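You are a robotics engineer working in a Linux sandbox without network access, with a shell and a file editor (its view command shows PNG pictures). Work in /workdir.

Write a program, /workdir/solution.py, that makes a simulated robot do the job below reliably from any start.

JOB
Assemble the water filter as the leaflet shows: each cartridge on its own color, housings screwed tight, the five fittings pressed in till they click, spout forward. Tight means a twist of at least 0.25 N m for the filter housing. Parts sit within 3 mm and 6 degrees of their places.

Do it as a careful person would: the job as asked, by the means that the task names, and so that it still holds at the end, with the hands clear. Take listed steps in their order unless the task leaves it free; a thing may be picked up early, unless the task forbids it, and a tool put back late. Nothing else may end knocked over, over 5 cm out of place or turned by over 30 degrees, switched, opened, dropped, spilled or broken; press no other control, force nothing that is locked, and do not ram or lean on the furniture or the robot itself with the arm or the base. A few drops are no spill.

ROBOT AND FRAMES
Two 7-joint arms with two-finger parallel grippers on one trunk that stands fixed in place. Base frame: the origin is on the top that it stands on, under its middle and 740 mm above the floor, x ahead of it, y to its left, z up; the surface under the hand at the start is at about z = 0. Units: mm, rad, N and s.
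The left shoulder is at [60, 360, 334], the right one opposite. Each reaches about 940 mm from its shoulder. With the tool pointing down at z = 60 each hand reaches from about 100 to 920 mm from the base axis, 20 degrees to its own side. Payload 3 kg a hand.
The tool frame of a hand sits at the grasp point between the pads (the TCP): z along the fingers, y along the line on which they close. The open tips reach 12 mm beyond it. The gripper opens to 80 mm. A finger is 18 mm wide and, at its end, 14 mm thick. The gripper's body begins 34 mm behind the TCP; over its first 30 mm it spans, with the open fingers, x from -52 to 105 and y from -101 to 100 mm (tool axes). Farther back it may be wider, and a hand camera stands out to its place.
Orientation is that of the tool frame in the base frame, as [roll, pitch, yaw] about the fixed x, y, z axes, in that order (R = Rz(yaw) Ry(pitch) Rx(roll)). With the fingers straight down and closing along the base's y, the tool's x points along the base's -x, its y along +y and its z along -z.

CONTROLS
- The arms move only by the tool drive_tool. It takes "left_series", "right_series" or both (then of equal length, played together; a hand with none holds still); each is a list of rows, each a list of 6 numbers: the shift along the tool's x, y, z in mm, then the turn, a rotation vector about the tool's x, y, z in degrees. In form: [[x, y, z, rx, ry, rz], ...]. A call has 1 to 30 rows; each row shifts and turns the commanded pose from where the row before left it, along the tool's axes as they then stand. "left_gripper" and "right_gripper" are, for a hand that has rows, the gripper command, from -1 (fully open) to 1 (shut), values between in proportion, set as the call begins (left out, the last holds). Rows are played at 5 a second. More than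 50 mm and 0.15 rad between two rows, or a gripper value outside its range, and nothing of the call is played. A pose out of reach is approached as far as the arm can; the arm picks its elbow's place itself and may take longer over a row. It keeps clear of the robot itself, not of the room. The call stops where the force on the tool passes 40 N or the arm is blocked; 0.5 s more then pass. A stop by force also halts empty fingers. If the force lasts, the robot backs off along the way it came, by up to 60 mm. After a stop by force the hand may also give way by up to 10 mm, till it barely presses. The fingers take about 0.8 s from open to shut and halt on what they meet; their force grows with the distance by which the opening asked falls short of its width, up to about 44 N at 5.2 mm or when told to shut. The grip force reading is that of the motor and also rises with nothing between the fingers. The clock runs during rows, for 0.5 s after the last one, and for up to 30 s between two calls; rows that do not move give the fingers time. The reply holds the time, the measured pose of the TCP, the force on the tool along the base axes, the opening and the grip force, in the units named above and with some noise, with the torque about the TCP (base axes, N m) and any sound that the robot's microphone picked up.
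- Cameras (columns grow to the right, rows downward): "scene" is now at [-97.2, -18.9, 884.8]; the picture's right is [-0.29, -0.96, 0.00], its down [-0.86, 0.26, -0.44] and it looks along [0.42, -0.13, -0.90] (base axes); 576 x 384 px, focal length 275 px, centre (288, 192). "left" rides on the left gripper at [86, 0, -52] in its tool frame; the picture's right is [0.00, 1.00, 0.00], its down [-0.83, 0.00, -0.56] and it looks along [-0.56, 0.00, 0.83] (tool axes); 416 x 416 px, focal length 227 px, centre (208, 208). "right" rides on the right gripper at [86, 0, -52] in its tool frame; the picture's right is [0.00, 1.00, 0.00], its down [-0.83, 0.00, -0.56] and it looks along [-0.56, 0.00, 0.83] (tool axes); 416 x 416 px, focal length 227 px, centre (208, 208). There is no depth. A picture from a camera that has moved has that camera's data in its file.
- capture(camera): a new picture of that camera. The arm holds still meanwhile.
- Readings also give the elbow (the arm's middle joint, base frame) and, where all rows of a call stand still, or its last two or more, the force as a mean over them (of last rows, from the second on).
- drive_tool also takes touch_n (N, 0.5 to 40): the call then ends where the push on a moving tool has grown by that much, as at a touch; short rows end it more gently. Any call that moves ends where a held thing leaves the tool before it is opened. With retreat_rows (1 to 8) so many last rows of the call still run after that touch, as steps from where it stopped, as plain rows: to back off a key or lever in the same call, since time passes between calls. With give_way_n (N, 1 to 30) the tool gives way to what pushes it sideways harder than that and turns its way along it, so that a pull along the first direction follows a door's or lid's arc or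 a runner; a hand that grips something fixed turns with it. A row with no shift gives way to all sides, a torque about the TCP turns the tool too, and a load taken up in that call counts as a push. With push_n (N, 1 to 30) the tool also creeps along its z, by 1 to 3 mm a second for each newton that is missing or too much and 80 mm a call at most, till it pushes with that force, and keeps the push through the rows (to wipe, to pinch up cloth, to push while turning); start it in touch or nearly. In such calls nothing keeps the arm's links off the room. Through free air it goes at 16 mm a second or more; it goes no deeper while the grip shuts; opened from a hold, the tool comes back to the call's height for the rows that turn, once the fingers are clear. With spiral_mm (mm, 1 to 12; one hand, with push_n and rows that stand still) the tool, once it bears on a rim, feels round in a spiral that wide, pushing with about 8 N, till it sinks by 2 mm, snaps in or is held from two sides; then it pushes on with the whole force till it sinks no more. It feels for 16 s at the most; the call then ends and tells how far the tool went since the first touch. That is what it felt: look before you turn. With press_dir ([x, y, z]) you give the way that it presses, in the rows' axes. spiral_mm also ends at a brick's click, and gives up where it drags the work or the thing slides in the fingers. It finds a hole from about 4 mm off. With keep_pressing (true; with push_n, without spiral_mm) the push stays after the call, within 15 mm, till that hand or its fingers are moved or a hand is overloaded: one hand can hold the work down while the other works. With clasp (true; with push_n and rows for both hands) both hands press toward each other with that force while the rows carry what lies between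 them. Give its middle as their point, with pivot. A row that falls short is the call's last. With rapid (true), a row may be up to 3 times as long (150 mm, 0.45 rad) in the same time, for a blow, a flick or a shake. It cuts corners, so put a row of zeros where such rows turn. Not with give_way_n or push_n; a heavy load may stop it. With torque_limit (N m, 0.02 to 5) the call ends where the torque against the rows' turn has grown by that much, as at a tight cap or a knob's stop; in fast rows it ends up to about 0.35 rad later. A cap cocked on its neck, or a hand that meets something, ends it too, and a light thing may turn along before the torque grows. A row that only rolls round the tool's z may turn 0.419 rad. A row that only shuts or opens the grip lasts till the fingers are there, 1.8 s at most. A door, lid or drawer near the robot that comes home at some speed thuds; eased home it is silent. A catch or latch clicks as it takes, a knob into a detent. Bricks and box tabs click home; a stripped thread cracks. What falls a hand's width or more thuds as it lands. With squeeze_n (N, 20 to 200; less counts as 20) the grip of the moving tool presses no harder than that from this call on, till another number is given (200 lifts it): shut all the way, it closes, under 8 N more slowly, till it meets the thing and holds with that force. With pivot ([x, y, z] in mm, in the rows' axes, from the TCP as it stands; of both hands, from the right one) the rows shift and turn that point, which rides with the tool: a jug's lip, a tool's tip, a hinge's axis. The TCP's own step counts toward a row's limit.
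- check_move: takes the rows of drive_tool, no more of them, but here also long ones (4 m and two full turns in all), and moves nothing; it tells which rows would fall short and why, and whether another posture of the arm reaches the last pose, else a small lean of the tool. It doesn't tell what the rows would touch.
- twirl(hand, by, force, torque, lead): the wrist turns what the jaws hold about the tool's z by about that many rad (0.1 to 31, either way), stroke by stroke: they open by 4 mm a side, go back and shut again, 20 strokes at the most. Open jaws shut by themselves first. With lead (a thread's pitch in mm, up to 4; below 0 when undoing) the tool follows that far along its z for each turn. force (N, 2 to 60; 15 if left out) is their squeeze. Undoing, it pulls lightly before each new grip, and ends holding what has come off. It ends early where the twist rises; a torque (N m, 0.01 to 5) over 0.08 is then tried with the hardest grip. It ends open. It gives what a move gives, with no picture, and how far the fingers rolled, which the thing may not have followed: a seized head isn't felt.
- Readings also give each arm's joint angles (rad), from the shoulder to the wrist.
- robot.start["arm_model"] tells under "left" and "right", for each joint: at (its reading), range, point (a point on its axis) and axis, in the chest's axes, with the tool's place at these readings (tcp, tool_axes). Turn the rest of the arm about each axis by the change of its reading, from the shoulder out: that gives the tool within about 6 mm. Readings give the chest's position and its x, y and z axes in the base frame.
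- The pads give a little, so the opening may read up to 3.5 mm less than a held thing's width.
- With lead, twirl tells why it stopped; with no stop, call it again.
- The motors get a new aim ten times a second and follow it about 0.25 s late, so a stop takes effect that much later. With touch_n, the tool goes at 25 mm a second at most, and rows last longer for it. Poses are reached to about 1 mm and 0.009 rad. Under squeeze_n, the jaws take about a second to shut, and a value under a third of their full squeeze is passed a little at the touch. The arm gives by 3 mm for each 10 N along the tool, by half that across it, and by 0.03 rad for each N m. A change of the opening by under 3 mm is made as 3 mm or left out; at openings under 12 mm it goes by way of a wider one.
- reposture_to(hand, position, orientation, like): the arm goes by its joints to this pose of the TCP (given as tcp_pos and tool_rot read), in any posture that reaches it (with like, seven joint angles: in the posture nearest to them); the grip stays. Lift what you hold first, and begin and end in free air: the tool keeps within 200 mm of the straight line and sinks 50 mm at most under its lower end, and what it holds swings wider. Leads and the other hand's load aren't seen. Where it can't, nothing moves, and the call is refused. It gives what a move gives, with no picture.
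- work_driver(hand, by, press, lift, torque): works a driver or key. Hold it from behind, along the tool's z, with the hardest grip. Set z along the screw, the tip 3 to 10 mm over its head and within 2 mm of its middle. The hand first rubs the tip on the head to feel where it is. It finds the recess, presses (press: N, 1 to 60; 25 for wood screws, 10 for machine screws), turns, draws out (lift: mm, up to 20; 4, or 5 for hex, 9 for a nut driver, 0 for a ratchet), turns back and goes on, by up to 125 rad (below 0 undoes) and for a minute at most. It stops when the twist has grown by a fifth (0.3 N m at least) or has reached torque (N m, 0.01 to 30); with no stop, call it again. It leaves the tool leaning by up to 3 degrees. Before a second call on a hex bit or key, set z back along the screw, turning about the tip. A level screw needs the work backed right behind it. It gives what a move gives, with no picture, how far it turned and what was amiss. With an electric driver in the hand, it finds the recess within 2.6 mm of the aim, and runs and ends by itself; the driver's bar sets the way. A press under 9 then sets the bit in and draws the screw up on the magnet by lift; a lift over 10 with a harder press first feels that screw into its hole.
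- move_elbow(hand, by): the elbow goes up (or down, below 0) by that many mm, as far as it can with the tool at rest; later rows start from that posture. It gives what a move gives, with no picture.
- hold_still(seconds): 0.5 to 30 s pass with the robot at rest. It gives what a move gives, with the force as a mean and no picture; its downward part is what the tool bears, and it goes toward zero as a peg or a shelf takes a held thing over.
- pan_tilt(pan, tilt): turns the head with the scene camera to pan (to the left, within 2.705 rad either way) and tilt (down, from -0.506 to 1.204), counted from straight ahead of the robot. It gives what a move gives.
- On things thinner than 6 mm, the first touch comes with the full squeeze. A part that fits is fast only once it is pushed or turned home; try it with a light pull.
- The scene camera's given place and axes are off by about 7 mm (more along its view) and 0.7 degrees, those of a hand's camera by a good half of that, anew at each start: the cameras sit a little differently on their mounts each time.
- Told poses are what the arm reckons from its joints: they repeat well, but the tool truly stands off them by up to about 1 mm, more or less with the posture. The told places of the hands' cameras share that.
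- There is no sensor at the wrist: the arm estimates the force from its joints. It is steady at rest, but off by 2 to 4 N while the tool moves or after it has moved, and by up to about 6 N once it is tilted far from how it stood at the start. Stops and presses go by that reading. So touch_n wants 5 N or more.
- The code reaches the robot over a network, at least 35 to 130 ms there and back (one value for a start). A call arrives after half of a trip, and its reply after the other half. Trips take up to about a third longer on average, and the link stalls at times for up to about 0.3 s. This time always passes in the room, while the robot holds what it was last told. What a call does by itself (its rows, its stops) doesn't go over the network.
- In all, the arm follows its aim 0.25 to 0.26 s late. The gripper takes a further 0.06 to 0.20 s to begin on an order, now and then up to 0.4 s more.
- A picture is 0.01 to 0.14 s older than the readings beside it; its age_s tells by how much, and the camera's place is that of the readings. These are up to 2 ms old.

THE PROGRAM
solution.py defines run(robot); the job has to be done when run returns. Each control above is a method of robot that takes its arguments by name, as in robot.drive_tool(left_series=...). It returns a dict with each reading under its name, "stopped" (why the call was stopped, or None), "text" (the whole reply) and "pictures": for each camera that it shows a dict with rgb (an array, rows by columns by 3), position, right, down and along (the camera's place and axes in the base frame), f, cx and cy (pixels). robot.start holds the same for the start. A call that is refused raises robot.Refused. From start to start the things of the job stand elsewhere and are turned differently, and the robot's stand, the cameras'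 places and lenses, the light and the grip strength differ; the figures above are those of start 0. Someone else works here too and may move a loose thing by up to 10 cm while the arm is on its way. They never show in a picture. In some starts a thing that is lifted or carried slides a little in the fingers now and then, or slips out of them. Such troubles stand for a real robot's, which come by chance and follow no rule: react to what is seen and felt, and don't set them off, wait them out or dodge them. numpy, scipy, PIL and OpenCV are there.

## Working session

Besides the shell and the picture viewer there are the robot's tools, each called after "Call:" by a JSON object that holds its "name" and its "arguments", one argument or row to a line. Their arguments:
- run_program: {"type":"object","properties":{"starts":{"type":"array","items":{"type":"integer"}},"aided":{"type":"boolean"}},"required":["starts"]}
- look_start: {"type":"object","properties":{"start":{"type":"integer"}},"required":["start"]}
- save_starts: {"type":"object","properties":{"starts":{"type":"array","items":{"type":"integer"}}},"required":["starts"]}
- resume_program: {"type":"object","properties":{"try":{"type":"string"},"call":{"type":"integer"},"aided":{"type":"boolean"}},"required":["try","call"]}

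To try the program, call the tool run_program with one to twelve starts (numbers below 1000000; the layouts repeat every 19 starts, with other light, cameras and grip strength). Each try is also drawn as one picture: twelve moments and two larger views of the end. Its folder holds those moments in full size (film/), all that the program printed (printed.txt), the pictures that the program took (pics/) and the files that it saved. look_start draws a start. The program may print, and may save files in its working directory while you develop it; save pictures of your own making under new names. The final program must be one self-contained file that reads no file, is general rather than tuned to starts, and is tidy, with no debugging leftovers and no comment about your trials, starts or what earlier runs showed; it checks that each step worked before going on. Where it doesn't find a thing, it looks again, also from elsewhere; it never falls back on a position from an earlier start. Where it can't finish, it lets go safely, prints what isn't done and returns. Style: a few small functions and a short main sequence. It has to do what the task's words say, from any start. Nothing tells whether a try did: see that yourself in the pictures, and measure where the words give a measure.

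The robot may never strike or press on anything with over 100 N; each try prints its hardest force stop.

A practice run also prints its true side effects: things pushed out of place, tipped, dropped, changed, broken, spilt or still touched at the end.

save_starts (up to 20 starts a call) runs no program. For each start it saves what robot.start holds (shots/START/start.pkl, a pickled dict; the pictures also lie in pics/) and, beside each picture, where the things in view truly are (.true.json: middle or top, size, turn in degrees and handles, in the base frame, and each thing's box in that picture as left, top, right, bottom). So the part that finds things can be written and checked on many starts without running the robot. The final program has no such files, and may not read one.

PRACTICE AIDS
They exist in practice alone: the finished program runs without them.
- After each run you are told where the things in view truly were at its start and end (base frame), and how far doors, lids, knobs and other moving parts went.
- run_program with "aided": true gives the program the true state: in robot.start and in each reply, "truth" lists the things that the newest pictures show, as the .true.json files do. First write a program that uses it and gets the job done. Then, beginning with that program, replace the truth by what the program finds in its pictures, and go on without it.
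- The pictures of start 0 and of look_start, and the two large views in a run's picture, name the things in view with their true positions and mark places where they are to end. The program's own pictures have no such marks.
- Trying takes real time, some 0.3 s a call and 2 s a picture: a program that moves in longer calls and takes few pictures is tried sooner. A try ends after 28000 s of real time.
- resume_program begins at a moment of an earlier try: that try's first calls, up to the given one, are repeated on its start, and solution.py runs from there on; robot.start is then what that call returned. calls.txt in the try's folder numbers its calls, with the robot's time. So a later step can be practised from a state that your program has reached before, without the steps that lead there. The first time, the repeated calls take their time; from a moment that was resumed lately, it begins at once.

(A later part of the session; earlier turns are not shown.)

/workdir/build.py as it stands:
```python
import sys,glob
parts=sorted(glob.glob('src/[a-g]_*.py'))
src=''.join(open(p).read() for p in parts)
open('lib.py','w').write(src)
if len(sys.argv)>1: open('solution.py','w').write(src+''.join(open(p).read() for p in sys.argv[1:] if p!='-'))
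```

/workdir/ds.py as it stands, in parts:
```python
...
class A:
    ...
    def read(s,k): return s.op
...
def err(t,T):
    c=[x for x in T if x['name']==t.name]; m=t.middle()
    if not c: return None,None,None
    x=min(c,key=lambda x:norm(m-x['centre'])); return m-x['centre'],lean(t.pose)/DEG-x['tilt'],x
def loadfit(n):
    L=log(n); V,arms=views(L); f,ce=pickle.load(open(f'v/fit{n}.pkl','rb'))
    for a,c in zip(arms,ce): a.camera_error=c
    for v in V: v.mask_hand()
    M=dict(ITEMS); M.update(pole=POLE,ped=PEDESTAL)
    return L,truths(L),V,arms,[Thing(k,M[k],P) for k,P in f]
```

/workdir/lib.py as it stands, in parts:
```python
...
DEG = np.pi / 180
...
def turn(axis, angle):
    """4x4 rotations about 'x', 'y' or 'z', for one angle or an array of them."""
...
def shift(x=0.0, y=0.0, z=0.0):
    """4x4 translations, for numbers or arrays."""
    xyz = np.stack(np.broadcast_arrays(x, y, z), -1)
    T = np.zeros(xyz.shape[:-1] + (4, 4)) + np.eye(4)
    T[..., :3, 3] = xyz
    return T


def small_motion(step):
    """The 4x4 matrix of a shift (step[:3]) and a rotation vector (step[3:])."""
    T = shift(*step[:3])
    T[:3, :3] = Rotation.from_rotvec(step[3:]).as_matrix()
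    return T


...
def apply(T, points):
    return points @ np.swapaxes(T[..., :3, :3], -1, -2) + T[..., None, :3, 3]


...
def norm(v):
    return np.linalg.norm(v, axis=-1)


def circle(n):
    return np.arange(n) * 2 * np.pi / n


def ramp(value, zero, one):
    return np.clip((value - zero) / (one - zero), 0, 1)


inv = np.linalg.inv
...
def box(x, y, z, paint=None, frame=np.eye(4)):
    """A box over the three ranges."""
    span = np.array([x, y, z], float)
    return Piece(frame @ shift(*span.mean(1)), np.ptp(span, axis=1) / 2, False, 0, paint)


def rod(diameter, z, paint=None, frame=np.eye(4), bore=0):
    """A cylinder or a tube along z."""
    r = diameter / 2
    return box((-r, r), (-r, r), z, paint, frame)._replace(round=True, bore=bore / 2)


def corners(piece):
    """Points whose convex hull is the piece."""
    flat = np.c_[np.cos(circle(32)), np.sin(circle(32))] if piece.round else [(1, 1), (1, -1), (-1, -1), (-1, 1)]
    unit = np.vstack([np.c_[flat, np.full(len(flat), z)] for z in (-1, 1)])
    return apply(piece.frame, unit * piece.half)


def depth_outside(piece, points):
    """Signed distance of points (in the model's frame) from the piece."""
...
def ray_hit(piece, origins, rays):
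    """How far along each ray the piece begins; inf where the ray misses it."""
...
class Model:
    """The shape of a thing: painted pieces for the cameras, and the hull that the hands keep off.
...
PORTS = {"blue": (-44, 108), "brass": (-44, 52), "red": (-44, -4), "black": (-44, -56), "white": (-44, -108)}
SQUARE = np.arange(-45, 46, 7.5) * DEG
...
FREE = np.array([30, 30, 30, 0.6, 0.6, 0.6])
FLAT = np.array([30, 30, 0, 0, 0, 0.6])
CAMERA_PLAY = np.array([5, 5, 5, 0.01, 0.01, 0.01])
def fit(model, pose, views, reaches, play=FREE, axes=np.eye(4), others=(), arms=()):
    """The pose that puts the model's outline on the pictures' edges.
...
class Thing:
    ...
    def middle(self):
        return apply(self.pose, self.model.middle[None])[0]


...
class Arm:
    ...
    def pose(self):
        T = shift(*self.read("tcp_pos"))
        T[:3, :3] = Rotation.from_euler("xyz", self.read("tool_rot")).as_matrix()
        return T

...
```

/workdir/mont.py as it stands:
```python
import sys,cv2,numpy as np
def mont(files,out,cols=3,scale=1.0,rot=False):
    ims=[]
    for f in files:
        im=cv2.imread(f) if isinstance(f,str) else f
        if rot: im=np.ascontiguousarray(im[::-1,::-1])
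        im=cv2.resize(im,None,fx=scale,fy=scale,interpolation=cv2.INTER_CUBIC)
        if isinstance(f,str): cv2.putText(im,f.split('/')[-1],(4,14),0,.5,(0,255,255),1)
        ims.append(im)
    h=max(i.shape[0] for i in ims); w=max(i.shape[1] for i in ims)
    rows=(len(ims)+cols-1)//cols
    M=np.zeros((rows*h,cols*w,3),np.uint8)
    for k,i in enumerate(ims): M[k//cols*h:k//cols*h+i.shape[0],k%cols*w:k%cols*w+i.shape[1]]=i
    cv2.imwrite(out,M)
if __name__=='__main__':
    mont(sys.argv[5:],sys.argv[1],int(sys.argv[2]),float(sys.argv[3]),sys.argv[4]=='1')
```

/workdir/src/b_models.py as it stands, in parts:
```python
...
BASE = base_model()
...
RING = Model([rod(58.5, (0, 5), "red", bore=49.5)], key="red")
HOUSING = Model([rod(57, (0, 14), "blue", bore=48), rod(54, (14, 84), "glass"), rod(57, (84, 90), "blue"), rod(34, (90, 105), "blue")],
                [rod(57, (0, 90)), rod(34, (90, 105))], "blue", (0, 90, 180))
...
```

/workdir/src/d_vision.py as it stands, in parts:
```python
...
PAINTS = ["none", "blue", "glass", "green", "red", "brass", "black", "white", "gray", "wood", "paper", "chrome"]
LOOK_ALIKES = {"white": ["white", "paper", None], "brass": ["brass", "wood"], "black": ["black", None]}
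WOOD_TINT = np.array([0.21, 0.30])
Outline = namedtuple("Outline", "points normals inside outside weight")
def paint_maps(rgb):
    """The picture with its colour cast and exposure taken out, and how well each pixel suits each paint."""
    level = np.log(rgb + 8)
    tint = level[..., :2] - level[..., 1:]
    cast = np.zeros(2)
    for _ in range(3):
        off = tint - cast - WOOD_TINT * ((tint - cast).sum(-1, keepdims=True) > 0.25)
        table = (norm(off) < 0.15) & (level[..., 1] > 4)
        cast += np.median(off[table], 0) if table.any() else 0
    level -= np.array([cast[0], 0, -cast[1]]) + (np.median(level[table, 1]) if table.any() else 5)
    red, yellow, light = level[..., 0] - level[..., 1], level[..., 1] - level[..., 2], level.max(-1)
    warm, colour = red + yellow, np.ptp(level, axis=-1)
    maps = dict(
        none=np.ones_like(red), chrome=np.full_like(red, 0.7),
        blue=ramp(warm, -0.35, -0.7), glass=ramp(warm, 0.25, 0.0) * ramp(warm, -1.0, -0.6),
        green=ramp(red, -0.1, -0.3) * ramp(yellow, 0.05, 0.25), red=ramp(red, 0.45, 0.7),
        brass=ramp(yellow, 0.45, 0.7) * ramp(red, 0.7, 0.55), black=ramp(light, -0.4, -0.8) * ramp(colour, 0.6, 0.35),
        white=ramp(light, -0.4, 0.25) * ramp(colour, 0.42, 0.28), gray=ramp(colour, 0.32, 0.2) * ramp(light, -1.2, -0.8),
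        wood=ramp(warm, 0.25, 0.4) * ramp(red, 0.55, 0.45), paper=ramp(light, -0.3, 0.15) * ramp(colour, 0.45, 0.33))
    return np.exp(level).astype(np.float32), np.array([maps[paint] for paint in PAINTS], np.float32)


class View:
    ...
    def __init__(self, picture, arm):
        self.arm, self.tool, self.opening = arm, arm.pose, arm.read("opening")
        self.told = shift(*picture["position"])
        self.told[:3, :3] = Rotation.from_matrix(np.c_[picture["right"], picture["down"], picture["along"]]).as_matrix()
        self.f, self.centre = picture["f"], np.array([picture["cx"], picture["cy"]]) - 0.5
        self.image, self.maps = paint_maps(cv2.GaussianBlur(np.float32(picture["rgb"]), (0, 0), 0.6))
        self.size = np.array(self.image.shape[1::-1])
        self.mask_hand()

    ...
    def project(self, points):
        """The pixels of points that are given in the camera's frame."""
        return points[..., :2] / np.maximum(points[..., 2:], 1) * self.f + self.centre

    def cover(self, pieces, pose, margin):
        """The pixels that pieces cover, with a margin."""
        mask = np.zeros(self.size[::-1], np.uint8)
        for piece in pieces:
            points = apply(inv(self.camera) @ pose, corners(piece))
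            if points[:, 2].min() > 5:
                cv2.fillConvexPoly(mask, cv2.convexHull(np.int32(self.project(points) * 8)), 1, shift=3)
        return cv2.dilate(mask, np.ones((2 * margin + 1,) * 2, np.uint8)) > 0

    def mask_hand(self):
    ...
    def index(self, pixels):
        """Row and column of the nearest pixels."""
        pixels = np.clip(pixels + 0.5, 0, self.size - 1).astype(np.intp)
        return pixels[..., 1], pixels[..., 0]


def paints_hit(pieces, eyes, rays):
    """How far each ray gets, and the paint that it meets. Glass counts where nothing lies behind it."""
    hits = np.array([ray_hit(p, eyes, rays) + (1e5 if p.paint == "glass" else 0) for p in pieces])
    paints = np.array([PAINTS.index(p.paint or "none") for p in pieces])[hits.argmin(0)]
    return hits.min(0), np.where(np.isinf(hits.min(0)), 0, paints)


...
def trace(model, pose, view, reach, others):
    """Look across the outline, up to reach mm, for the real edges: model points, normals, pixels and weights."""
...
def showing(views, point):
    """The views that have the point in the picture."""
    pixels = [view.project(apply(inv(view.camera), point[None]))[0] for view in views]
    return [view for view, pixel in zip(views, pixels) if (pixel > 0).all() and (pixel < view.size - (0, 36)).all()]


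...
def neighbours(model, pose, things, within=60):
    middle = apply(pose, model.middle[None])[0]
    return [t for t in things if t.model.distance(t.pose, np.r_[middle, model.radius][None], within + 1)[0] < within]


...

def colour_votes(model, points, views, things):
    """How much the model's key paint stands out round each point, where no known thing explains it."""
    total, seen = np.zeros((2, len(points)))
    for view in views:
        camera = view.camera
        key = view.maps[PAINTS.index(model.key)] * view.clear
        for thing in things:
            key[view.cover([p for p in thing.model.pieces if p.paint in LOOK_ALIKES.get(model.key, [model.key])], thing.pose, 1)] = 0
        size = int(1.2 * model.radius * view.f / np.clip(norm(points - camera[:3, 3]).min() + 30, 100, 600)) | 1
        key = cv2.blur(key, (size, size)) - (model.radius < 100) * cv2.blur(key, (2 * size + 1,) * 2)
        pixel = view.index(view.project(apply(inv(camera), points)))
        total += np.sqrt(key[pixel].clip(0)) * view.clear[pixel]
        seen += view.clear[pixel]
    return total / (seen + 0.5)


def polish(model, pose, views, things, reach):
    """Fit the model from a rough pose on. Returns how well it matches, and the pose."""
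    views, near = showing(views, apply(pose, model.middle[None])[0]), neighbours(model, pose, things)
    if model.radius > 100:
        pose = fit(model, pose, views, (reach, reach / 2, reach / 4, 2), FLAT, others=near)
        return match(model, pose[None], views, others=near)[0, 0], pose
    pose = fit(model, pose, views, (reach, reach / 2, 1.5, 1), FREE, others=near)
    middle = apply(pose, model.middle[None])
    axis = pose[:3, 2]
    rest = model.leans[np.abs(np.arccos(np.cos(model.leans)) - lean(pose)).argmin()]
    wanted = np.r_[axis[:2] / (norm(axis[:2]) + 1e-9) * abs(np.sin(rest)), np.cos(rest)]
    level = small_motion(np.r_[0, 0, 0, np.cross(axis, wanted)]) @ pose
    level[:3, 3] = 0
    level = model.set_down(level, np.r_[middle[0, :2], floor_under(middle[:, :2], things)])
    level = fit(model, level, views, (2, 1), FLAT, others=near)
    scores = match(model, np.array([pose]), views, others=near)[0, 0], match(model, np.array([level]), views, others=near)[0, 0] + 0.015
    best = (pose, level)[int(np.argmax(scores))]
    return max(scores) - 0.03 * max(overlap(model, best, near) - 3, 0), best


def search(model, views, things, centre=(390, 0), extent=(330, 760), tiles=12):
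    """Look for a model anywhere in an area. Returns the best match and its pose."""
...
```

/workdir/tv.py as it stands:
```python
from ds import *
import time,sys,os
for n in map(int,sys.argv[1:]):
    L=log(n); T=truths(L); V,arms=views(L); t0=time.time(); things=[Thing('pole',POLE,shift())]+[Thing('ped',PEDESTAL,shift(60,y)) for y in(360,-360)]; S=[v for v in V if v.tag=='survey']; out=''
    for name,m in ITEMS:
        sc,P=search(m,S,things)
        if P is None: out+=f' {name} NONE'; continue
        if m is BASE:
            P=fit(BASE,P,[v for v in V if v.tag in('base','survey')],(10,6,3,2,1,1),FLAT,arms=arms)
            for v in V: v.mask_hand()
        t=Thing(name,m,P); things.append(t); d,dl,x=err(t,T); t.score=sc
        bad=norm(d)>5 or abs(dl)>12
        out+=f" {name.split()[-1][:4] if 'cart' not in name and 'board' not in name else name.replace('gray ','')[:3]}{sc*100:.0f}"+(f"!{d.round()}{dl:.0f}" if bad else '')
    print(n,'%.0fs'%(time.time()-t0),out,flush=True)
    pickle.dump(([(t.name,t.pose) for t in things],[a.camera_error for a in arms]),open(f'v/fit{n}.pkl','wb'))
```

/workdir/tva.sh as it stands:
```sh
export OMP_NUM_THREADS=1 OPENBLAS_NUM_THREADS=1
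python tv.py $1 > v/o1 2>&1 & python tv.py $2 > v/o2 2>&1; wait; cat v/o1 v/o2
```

View /workdir/v/a.png

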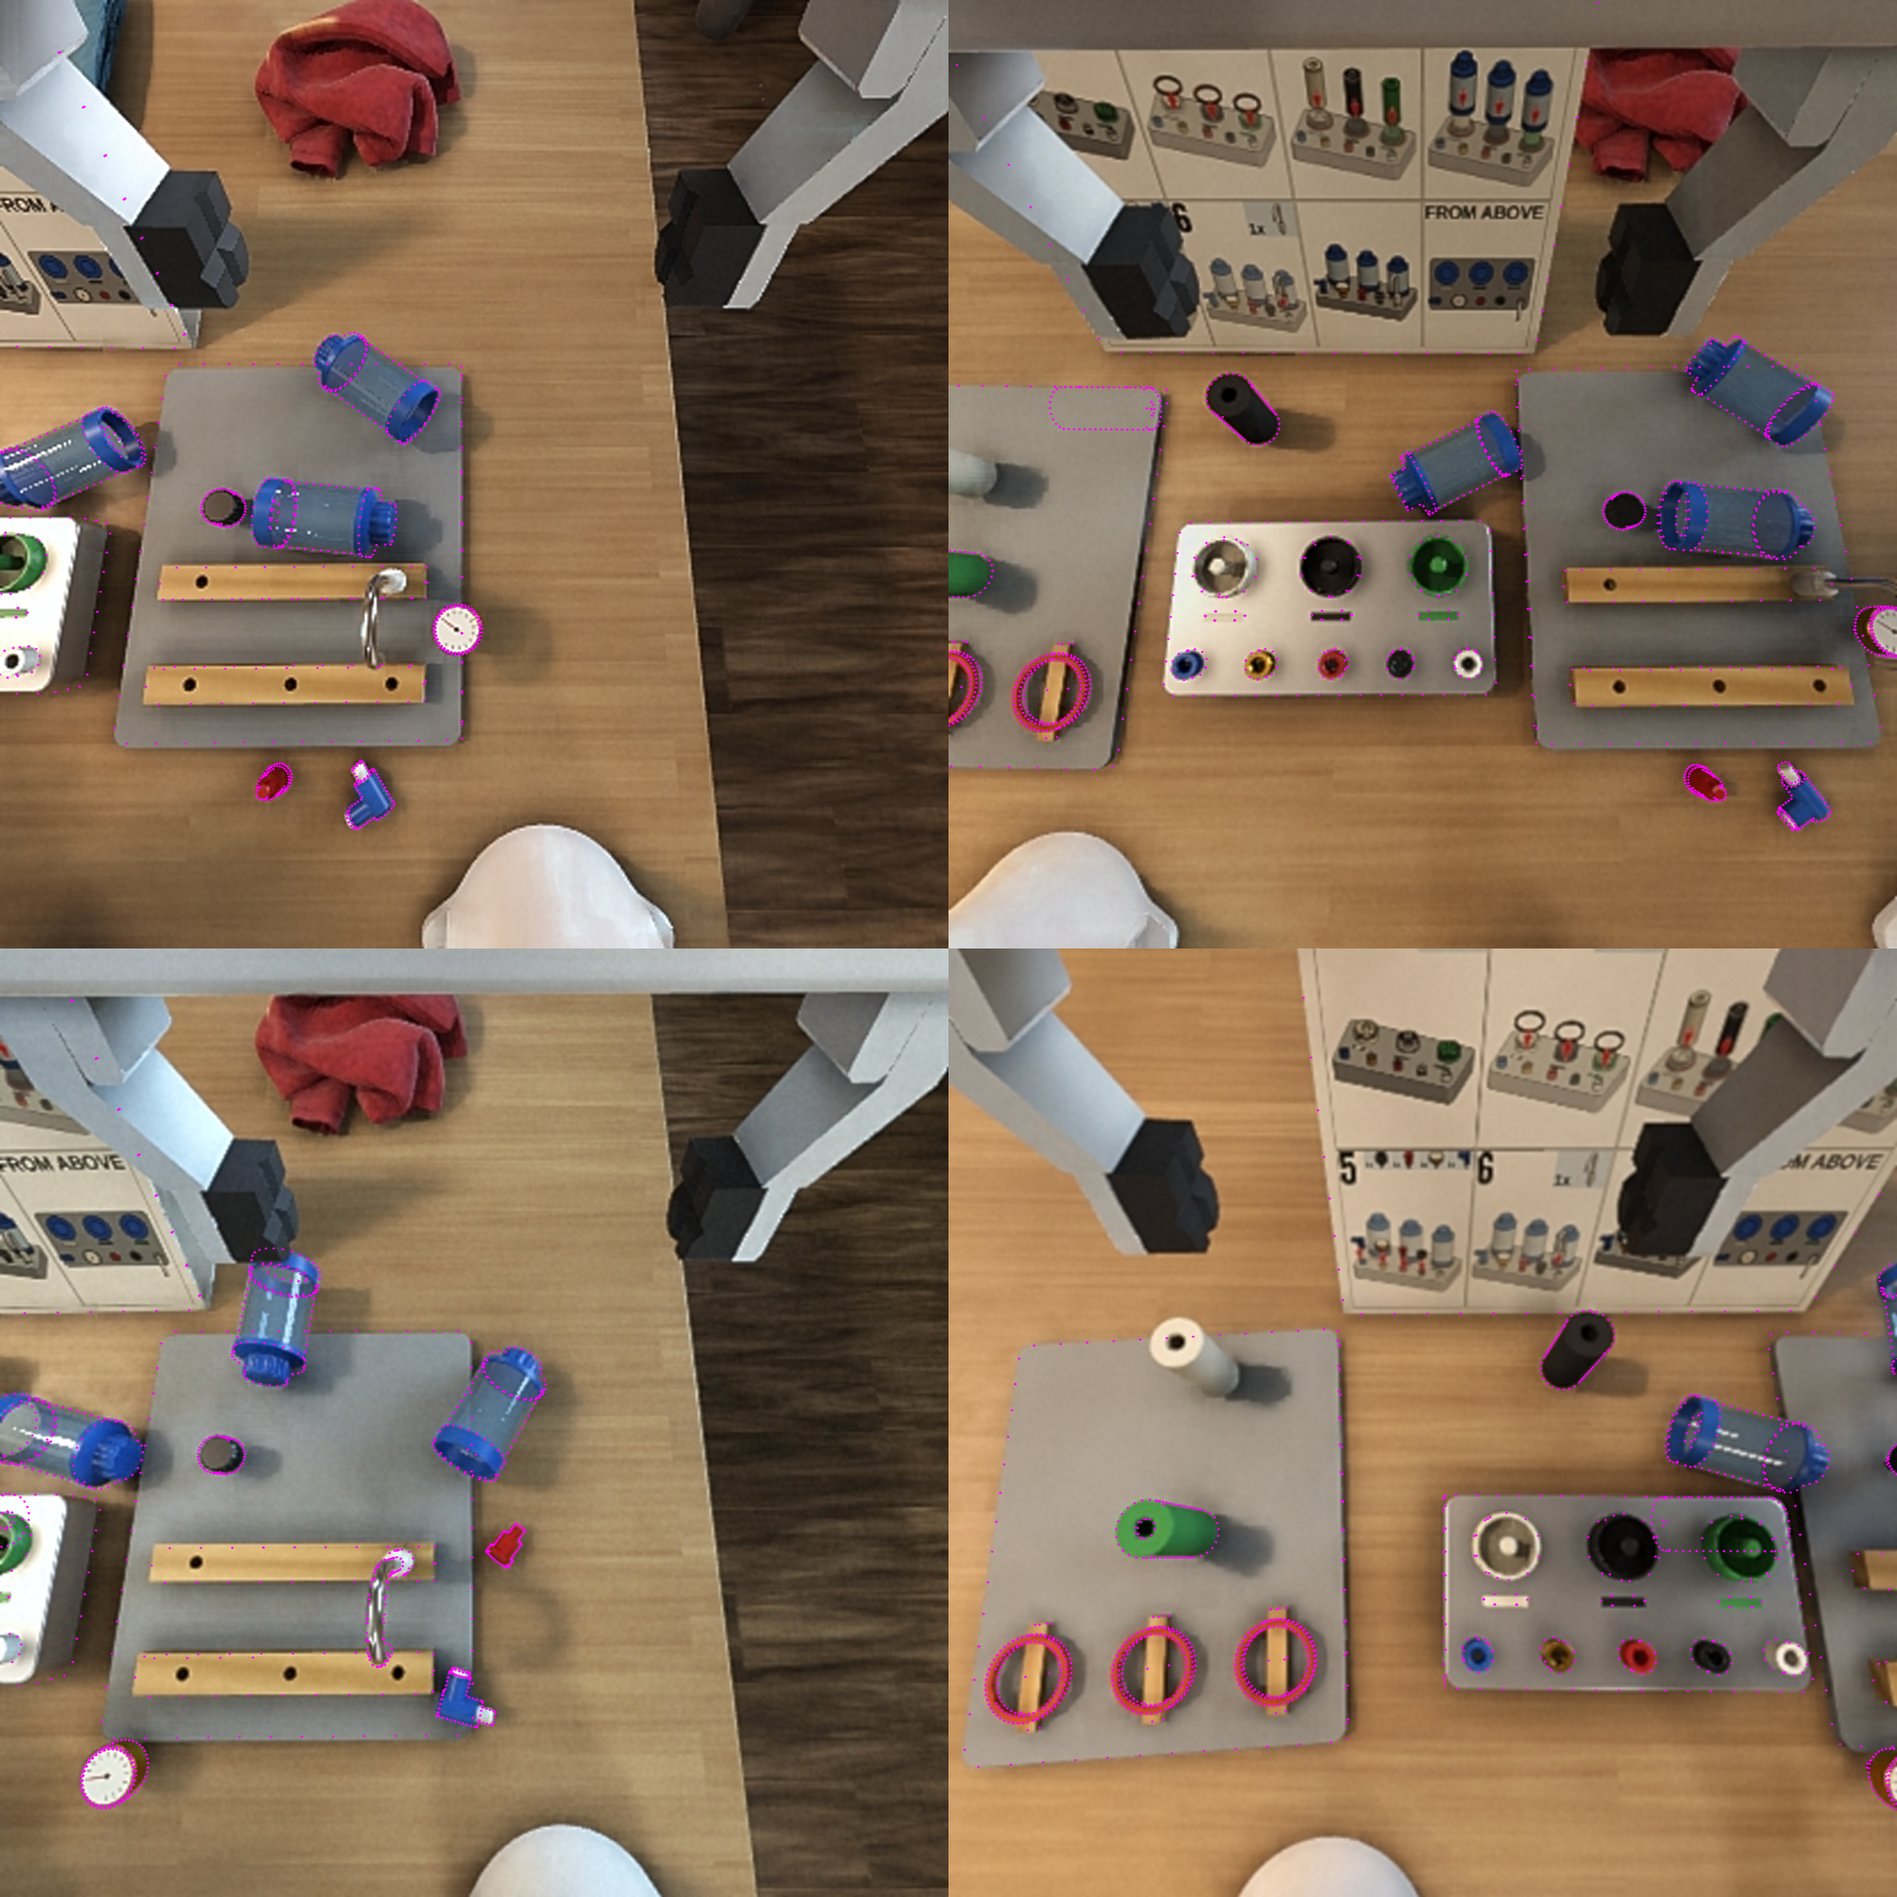

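```bash
cd /workdir && python - <<'E'
s=open('src/d_vision.py').read()
s=s.replace('''    """How far each ray gets, and the paint that it meets. Glass counts where nothing lies behind it."""
    hits = np.array([ray_hit(p, eyes, rays) + (1e5 if p.paint == "glass" else 0) for p in pieces])''','''    """How far each ray gets, and the paint that it meets."""
    hits = np.array([ray_hit(p, eyes, rays) for p in pieces])''')
s=s.replace("ramp(warm, -1.0, -0.6)","ramp(warm, -1.2, -0.8)")
s=s.replace('''    def cover(self, pieces, pose, margin):
        """The pixels that pieces cover, with a margin."""
        mask = np.zeros(self.size[::-1], np.uint8)
        for piece in pieces:
            points = apply(inv(self.camera) @ pose, corners(piece))
            if points[:, 2].min() > 5:
                cv2.fillConvexPoly(mask, cv2.convexHull(np.int32(self.project(points) * 8)), 1, shift=3)
        return cv2.dilate(mask, np.ones((2 * margin + 1,) * 2, np.uint8)) > 0
''','''    def cover(self, pieces, pose, margin, hollow=()):
        """The pixels that pieces cover, with a margin; of pieces with a paint in hollow, only the border."""
        mask, to_camera = np.zeros(self.size[::-1], np.uint8), inv(self.camera) @ pose
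        for piece in pieces:
            points = apply(to_camera, corners(piece))
            if points[:, 2].min() > 5:
                border = cv2.convexHull(np.int32(self.project(points)))
                cv2.polylines(mask, [border], True, 1, 2 * margin + 1)
                if piece.paint not in hollow:
                    cv2.fillConvexPoly(mask, border, 1)
        return mask > 0
''')
a=s.index("def colour_votes"); b=s.index("def polish")
s=s[:a]+'''def colour_votes(model, points, views, things):
    """How many edges in the model's key paint the pictures show round each point, besides those of known things."""
    total, seen = np.zeros((2, len(points)))
    for view in views:
        camera, key = view.camera, view.maps[PAINTS.index(model.key)] * view.edges * view.clear
        for thing in things:
            key[view.cover(thing.model.pieces, thing.pose, 3, ["gray"] * (thing.model is not BASE or model.key != "white"))] = 0
        size = int(1.3 * model.radius * view.f / np.clip(norm(points - camera[:3, 3]).min() + 30, 100, 600)) | 1
        key = cv2.blur(key, (size, size)) - (model.radius < 100) * cv2.blur(key, (2 * size + 1,) * 2)
        pixel = view.index(view.project(apply(inv(camera), points)))
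        total += np.sqrt(key[pixel].clip(0)) * view.clear[pixel]
        seen += view.clear[pixel]
    return total / (seen + 0.5)


'''+s[b:]
s=s.replace('LOOK_ALIKES = {"white": ["white", "paper", None], "brass": ["brass", "wood"], "black": ["black", None]}\n','')
s=s.replace("        self.size = np.array","        self.edges = ramp(norm(cv2.morphologyEx(self.image, cv2.MORPH_GRADIENT, np.ones((3, 3)))) / norm(self.image), 0.06, 0.2)\n        self.size = np.array")
open('src/d_vision.py','w').write(s)
s=open('src/b_models.py').read()
s=s.replace('rod(54, (14, 84), "glass")','rod(54, (14, 84), "glass", bore=50)')
open('src/b_models.py','w').write(s)
s=open('tv.py').read()
s=s.replace("search(m,S,things)","search(m,S,things,(390,0 if m is BASE else things[3].pose[1,3]),(330,640))")
open('tv.py','w').write(s)
E
python build.py; bash tva.sh "0 1 2 3 4 5 6 7 8 9" "10 11 12 13 14 15 16 17 18"
```

```text
0 15s  base43 peg48 rib57 leaf47 hous56 hous52 hous48 min71 car66 sed59 ring85 ring86 ring86 gaug54 stop76 elbo54 knob64 spou25![ 0. -6.  1.]1
1 17s  base56 peg47 rib57 leaf55 hous63 hous60 hous52 min72 car69 sed56 ring81 ring84 ring80 gaug69 stop81 elbo68 knob77 spou32
2 20s  base38 peg45 rib59 leaf50 hous56 hous53 hous46 min72 car46 sed51 ring84 ring85 ring83 gaug74 stop79 elbo56 knob60 spou28![-66. 802. -53.]88
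3 23s  base54 peg48 rib53 leaf39 hous59 hous53 hous53 min73 car56 sed40 ring86 ring83 ring85 gaug82 stop84 elbo39 knob57 spou27
4 17s  base51 peg46 rib60 leaf40 hous59 hous55 hous51 min80 car70 sed56 ring83 ring87 ring81 gaug76 stop70 elbo57![-1. -0.  1.]13 knob75 spou27
5 19s  base44 peg42 rib48 leaf42 hous58 hous58 hous48 min60 car68 sed37 ring77 ring70 ring74 gaug61 stop72 elbo55 knob74 spou29
6 22s  base45 peg49 rib53 leaf40 hous60 hous58 hous58 min76 car82 sed59 ring85 ring83 ring79 gaug77 stop78 elbo63 knob57 spou27![2. 7. 1.]1
7 20s  base51 peg49 rib55 leaf44 hous65 hous58 hous56 min72 car58 sed55 ring85 ring83 ring84 gaug67 stop89 elbo66 knob74 spou29![  3. -12.   0.]0
8 20s  base41 peg47![ 5. -1.  0.]0 rib47 leaf36 hous54 hous51 hous51 min59 car46 sed54 ring72 ring67 ring74 gaug71 stop82 elbo68 knob56 spou21![126.  -7.  -3.]-2
9 17s  base60 peg46 rib53 leaf54 hous61 hous56 hous49 min75 car64 sed46 ring88 ring85 ring77 gaug66 stop79 elbo67 knob77 spou32
10 18s  base47 peg44 rib57 leaf43 hous55 hous51 hous49 min70 car66 sed53 ring83 ring82 ring83 gaug62 stop76 elbo56 knob63 spou28![16. 17. 13.]-2
11 16s  base56 peg48 rib60 leaf42 hous54 hous50 hous49 min73 car74 sed60 ring84 ring84 ring85 gaug74 stop69 elbo59 knob81 spou30![25. 25. 13.]-2
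12 18s  base50 peg50 rib48 leaf47 hous54 hous49 hous46 min73 car80 sed59 ring85 ring84 ring86 gaug77 stop81 elbo39![-13.   3.  -4.]-10 knob78 spou33
13 22s  base46 peg49 rib59 leaf42 hous63 hous58 hous53 min74 car80 sed41 ring83 ring83 ring79 gaug75 stop83 elbo58 knob74 spou31
14 23s  base44 peg47 rib57 leaf39 hous57 hous53 hous51 min74 car68 sed55 ring82 ring85 ring81 gaug73 stop70 elbo60 knob35 spou25![-37. 758. -48.]95
15 17s  base55 peg37 rib50 leaf34 hous53 hous51 hous50 min69 car66 sed66 ring77 ring71 ring79 gaug77 stop76 elbo53 knob59![-2. -8. -2.]44 spou26![21. 24.  7.]1
16 16s  base46 peg44 rib55 leaf48 hous60 hous60 hous48 min69 car53 sed67 ring80 ring82 ring82 gaug65 stop81 elbo69 knob85 spou32
17 19s  base35 peg43![5. 0. 0.]0 rib55 leaf47 hous64 hous55 hous51 min69 car72 sed41 ring82 ring79 ring75 gaug73 stop80 elbo63 knob53 spou30
18 19s  base36 peg48 rib57 leaf42 hous62 hous59 hous55 min72 car78 sed61 ring84 ring85 ring84 gaug71 stop60 elbo63 knob55 spou30
```

```bash
cd /workdir && cat > dims.py <<'E'
"joint refinement of model dimensions over the data set: python dims.py NAME"
from ds import *
import sys
def gauge(s=9.5,a=11,h=14,b=19,D=38,c=33,d=35): return Model([rod(s,(0,a),"brass"),rod(h,(a,b),"brass"),rod(D,(b,c),"brass"),rod(d,(c,c+.3),"white")],key="brass",leans=(0,55,90,180))
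def stopper(s=9.5,a=11,h=17.5,b=26,D=21.5,c=32): return Model([rod(s,(0,a),"red"),rod(h,(a,b),"red"),rod(D,(b,c),"red")],key="red",leans=(0,82,180))
def knob(s=9.5,a=11,h=18,b=15.5,D=29.5,c=32): return Model([rod(s,(0,a),"black"),rod(h,(a,b),"black"),rod(D,(b,c),"black")],key="black",leans=(0,58,90,180))
def elbow(s=9.5,a=11,h=17.5,b=41,z=32,n=16.5,l=22,w=14,e=25):
    S=shift(z=z)@turn('y',np.pi/2); return Model([rod(s,(0,a),"white"),rod(h,(a,b),"blue"),rod(n,(0,l),"blue",S),rod(w,(l,e),"white",S)],key="blue",leans=(0,90,270),headings=circle(30))
def housing(D=57,a=14,i=48,g=54,b=84,E=57,c=90,k=34,t=105): return Model([rod(D,(0,a),"blue",bore=i),rod(g,(a,b),"glass",bore=i),rod(E,(b,c),"blue"),rod(k,(c,t),"blue")],None,"blue",(0,90,180))
def cart(D=38,t=78,i=13): return Model([rod(D,(0,t),'green',bore=i),rod(i,(3,t-3),"black")],[rod(D,(0,t))],'green',(0,90))
def ring(D=58.5,t=5,i=49.5): return Model([rod(D,(0,t),'red',bore=i)],key='red')
def spout(R=26,z=91,d=9.5,e=75,c=19,h=38,a=11):
    arch=[rod(d,(-5.5,5.5),"chrome",shift(-R,0,z)@turn("y",-t)@shift(R)) for t in np.arange(11.25,180,22.5)*DEG]
    return Model([rod(9.5,(0,a),"white"),rod(c,(a,h),"white"),rod(d,(h,z),"chrome"),rod(d,(e,z),"chrome",shift(-2*R))]+arch,key="white",leans=(0,90,270),headings=circle(30))
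def base(X=68,Y=130,T=39,N=47,Nt=55,P=21,Pt=53,nx=30,ny=86,px=-44,p0=108,p1=52,p2=-4,p3=-56,p4=-108,lx=-8,lw=3.5,ll=16):
    NE={'white':(nx,ny),'black':(nx,0),'green':(nx,-ny)}; PO=dict(zip(PORTS,(p0,p1,p2,p3,p4)))
    return Model([box((-X,X),(-Y,Y),(0,T),"gray")]+[rod(N,(T,Nt),c,shift(*a),bore=42) for c,a in NE.items()]+[rod(42,(T,T+.2),c,shift(*a)) for c,a in NE.items()]+[rod(P,(T,Pt),c,shift(px,y)) for c,y in PO.items()]+[box((lx-lw,lx+lw),(-ll,ll),(T,T+.2),c,shift(0,a[1])) for c,a in NE.items()],headings=SQUARE)
def peg(X=165,Y=140,a=-120,b=-40,w=13,l=110,t=26): return Model([box((-X,X),(-Y,Y),(0,10),"gray")]+[box((x-w,x+w),(-l,l),(10,t),"wood") for x in(a,b)],headings=SQUARE)
def rib(X=165,Y=140,a=-141,b=-69,w=6,l=90,t=18): return Model([box((-X,X),(-Y,Y),(0,10),"gray")]+[box((a,b),(y-w,y+w),(10,t),"wood") for y in(-l,0,l)],headings=SQUARE)
def leaf(x=-96,z=8,a=30,Y=210,l=297): return Model([box((0,2),(-Y,Y),(0,l),"paper",shift(x,0,z)@turn("y",a*DEG))],headings=SQUARE)
F=dict(gauge=gauge,stopper=stopper,knob=knob,elbow=elbow,housing=housing,mineral=cart,ring=ring,spout=spout,base=base,peg=peg,rib=rib,leaf=leaf)
D=[loadfit(n) for n in range(19)] if 0 else None
for key in sys.argv[1:]:
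    f=F[key]; x0=np.array(f.__defaults__,float); x=x0.copy(); names=f.__code__.co_varnames[:len(x)]; cases=[]
    for n in range(19):
        L,T,V,arms,th=loadfit(n)
        for t in th:
            if key in t.name and norm(err(t,T)[0])<(15 if key=='spout' else 6):
                vs=[v for v in showing(V,t.middle()) if (v.tag==t.name and norm(v.camera[:3,3]-t.middle())<260) or (key in('base',) and v.tag in('base','survey')) or (key in('peg','rib','leaf') and v.tag=='survey')]
                for v in vs: v.edges=v.rgb=v.truth=None; v.maps=v.maps.astype('f2')
                if key in('gauge','stopper','knob','elbow','housing','mineral','spout','ring') and len(vs)<2-(key in('ring','mineral')): continue
                if len(cases)<22: cases.append([t.pose,vs,neighbours(t.model,t.pose,[o for o in th if o is not t]),arms if key=='base' else ()])
    for it in range(4):
        m=f(*x); ms=[f(*(x+d)) for d in np.eye(len(x))*.01]; H=np.eye(len(x))*.3; g=(x-x0)*.3; rr=[]
        play=FLAT if m.radius>100 else FREE
        for c in cases:
            c[0]=P=fit(m,c[0],c[1],(4,2,1) if it==0 else (1.5,1),play,others=c[2],arms=c[3]); Js=[];rs=[]
            for v in c[1]:
                pts,nr,fd,w=trace(m,P,v,1.5,c[2])
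                if not len(pts): continue
                k=np.abs([depth_outside(p,pts)+0 for p in m.pieces]); onedge=k<1e-3; pi=k.argmin(0)
                def moved(m2):
                    o=pts.copy()
                    for i,(p,p2) in enumerate(zip(m.pieces,m2.pieces)):
                        s=pi==i; loc=apply(inv(p.frame),pts[s]); u=loc/p.half*p2.half
                        if p.bore: b=np.abs(norm(loc[:,:2])-p.bore)<1e-3; u[b,:2]=loc[b,:2]*p2.bore/p.bore
                        o[s]=apply(p2.frame,u)
                    return o
                def r(pp,PP,cam=v.camera): return ((v.project(apply(inv(cam)@PP,pp))-fd)*nr).sum(1)*w
                r0=r(pts,P); J=[(r(moved(m2),P)-r0)/.01 for m2 in ms]+[(r(pts,P@small_motion(d*play))-r0)/1e-4 for d in np.eye(6)*1e-4]
                for a in c[3]: J+=[(r(pts,P,v.camera@small_motion(d*CAMERA_PLAY))-r0)/1e-4*(a is v.arm) for d in np.eye(6)*1e-4]
                Js.append(np.array(J).T); rs.append(r0)
            if not Js: continue
            J=np.vstack(Js); r0=np.concatenate(rs); w=1/(1+(r0/.5)**2); rr.append(np.median(np.abs(r0))); A=J.T*w@J; b=J.T*w@r0; k=len(x)
            N=inv(A[k:,k:]+np.eye(len(b)-k)*.25); H+=A[:k,:k]-A[:k,k:]@N@A[k:,:k]; g+=b[:k]-A[:k,k:]@N@b[k:]
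        x=x-np.linalg.solve(H,g)
    print(key,len(cases),'med %.2f'%np.mean(rr),' '.join(f'{a}={b:.1f}({c:.1f})' for a,b,c in zip(names,x,np.sqrt(np.diag(inv(H))))))
E
export OMP_NUM_THREADS=1; python dims.py base peg rib leaf spout ring > v/o1 2>&1 & python dims.py gauge stopper knob elbow housing mineral > v/o2 2>&1; wait; cat v/o1 v/o2
```

```text
base 19 med 0.29 X=67.3(0.0) Y=129.4(0.1) T=39.5(0.1) N=46.7(0.1) Nt=53.4(0.1) P=19.9(0.0) Pt=52.1(0.1) nx=30.1(0.0) ny=85.7(0.1) px=-43.8(0.0) p0=108.0(0.1) p1=52.1(0.1) p2=-4.0(0.1) p3=-55.9(0.1) p4=-108.5(0.1) lx=-8.8(0.0) lw=3.4(0.0) ll=15.9(0.1)
peg 19 med 0.20 X=165.0(0.1) Y=139.8(0.1) a=-116.3(0.1) b=-35.4(0.1) w=14.1(0.1) l=110.1(0.2) t=24.4(0.6)
rib 19 med 0.16 X=164.9(0.1) Y=139.7(0.1) a=-141.7(0.2) b=-68.6(0.2) w=6.6(0.2) l=90.1(0.2) t=19.2(0.4)
leaf 19 med 0.13 x=-96.0(1.8) z=5.6(0.6) a=29.9(0.3) Y=210.8(0.1) l=297.0(1.8)
spout 13 med 0.32 R=26.2(0.2) z=89.5(1.0) d=8.4(0.1) e=76.5(1.1) c=19.5(0.2) h=38.0(1.0) a=10.8(1.1)
ring 22 med 0.46 D=58.8(0.1) t=3.3(0.1) i=48.8(0.1)
gauge 16 med 0.36 s=9.3(0.4) a=10.8(0.6) h=14.2(0.9) b=19.6(0.4) D=37.6(0.1) c=34.2(0.3) d=34.7(0.1)
stopper 14 med 0.25 s=9.6(0.1) a=11.5(0.2) h=18.0(0.1) b=26.8(0.2) D=21.7(0.1) c=31.5(0.1)
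knob 18 med 0.37 s=9.3(0.3) a=11.2(0.3) h=17.3(0.5) b=15.3(0.3) D=29.0(0.1) c=30.4(0.2)
elbow 15 med 0.26 s=10.2(0.1) a=11.7(0.2) h=18.0(0.1) b=39.5(0.2) z=30.2(0.2) n=16.1(0.1) l=22.4(0.1) w=12.6(0.3) e=25.2(0.1)
housing 22 med 0.41 D=56.4(0.1) a=13.9(0.1) i=50.4(0.3) g=55.3(0.1) b=81.7(0.1) E=56.6(0.1) c=86.8(0.1) k=35.1(0.2) t=104.3(0.1)
mineral 19 med 0.16 D=37.1(0.8) t=78.4(1.6) i=12.8(0.3)
```

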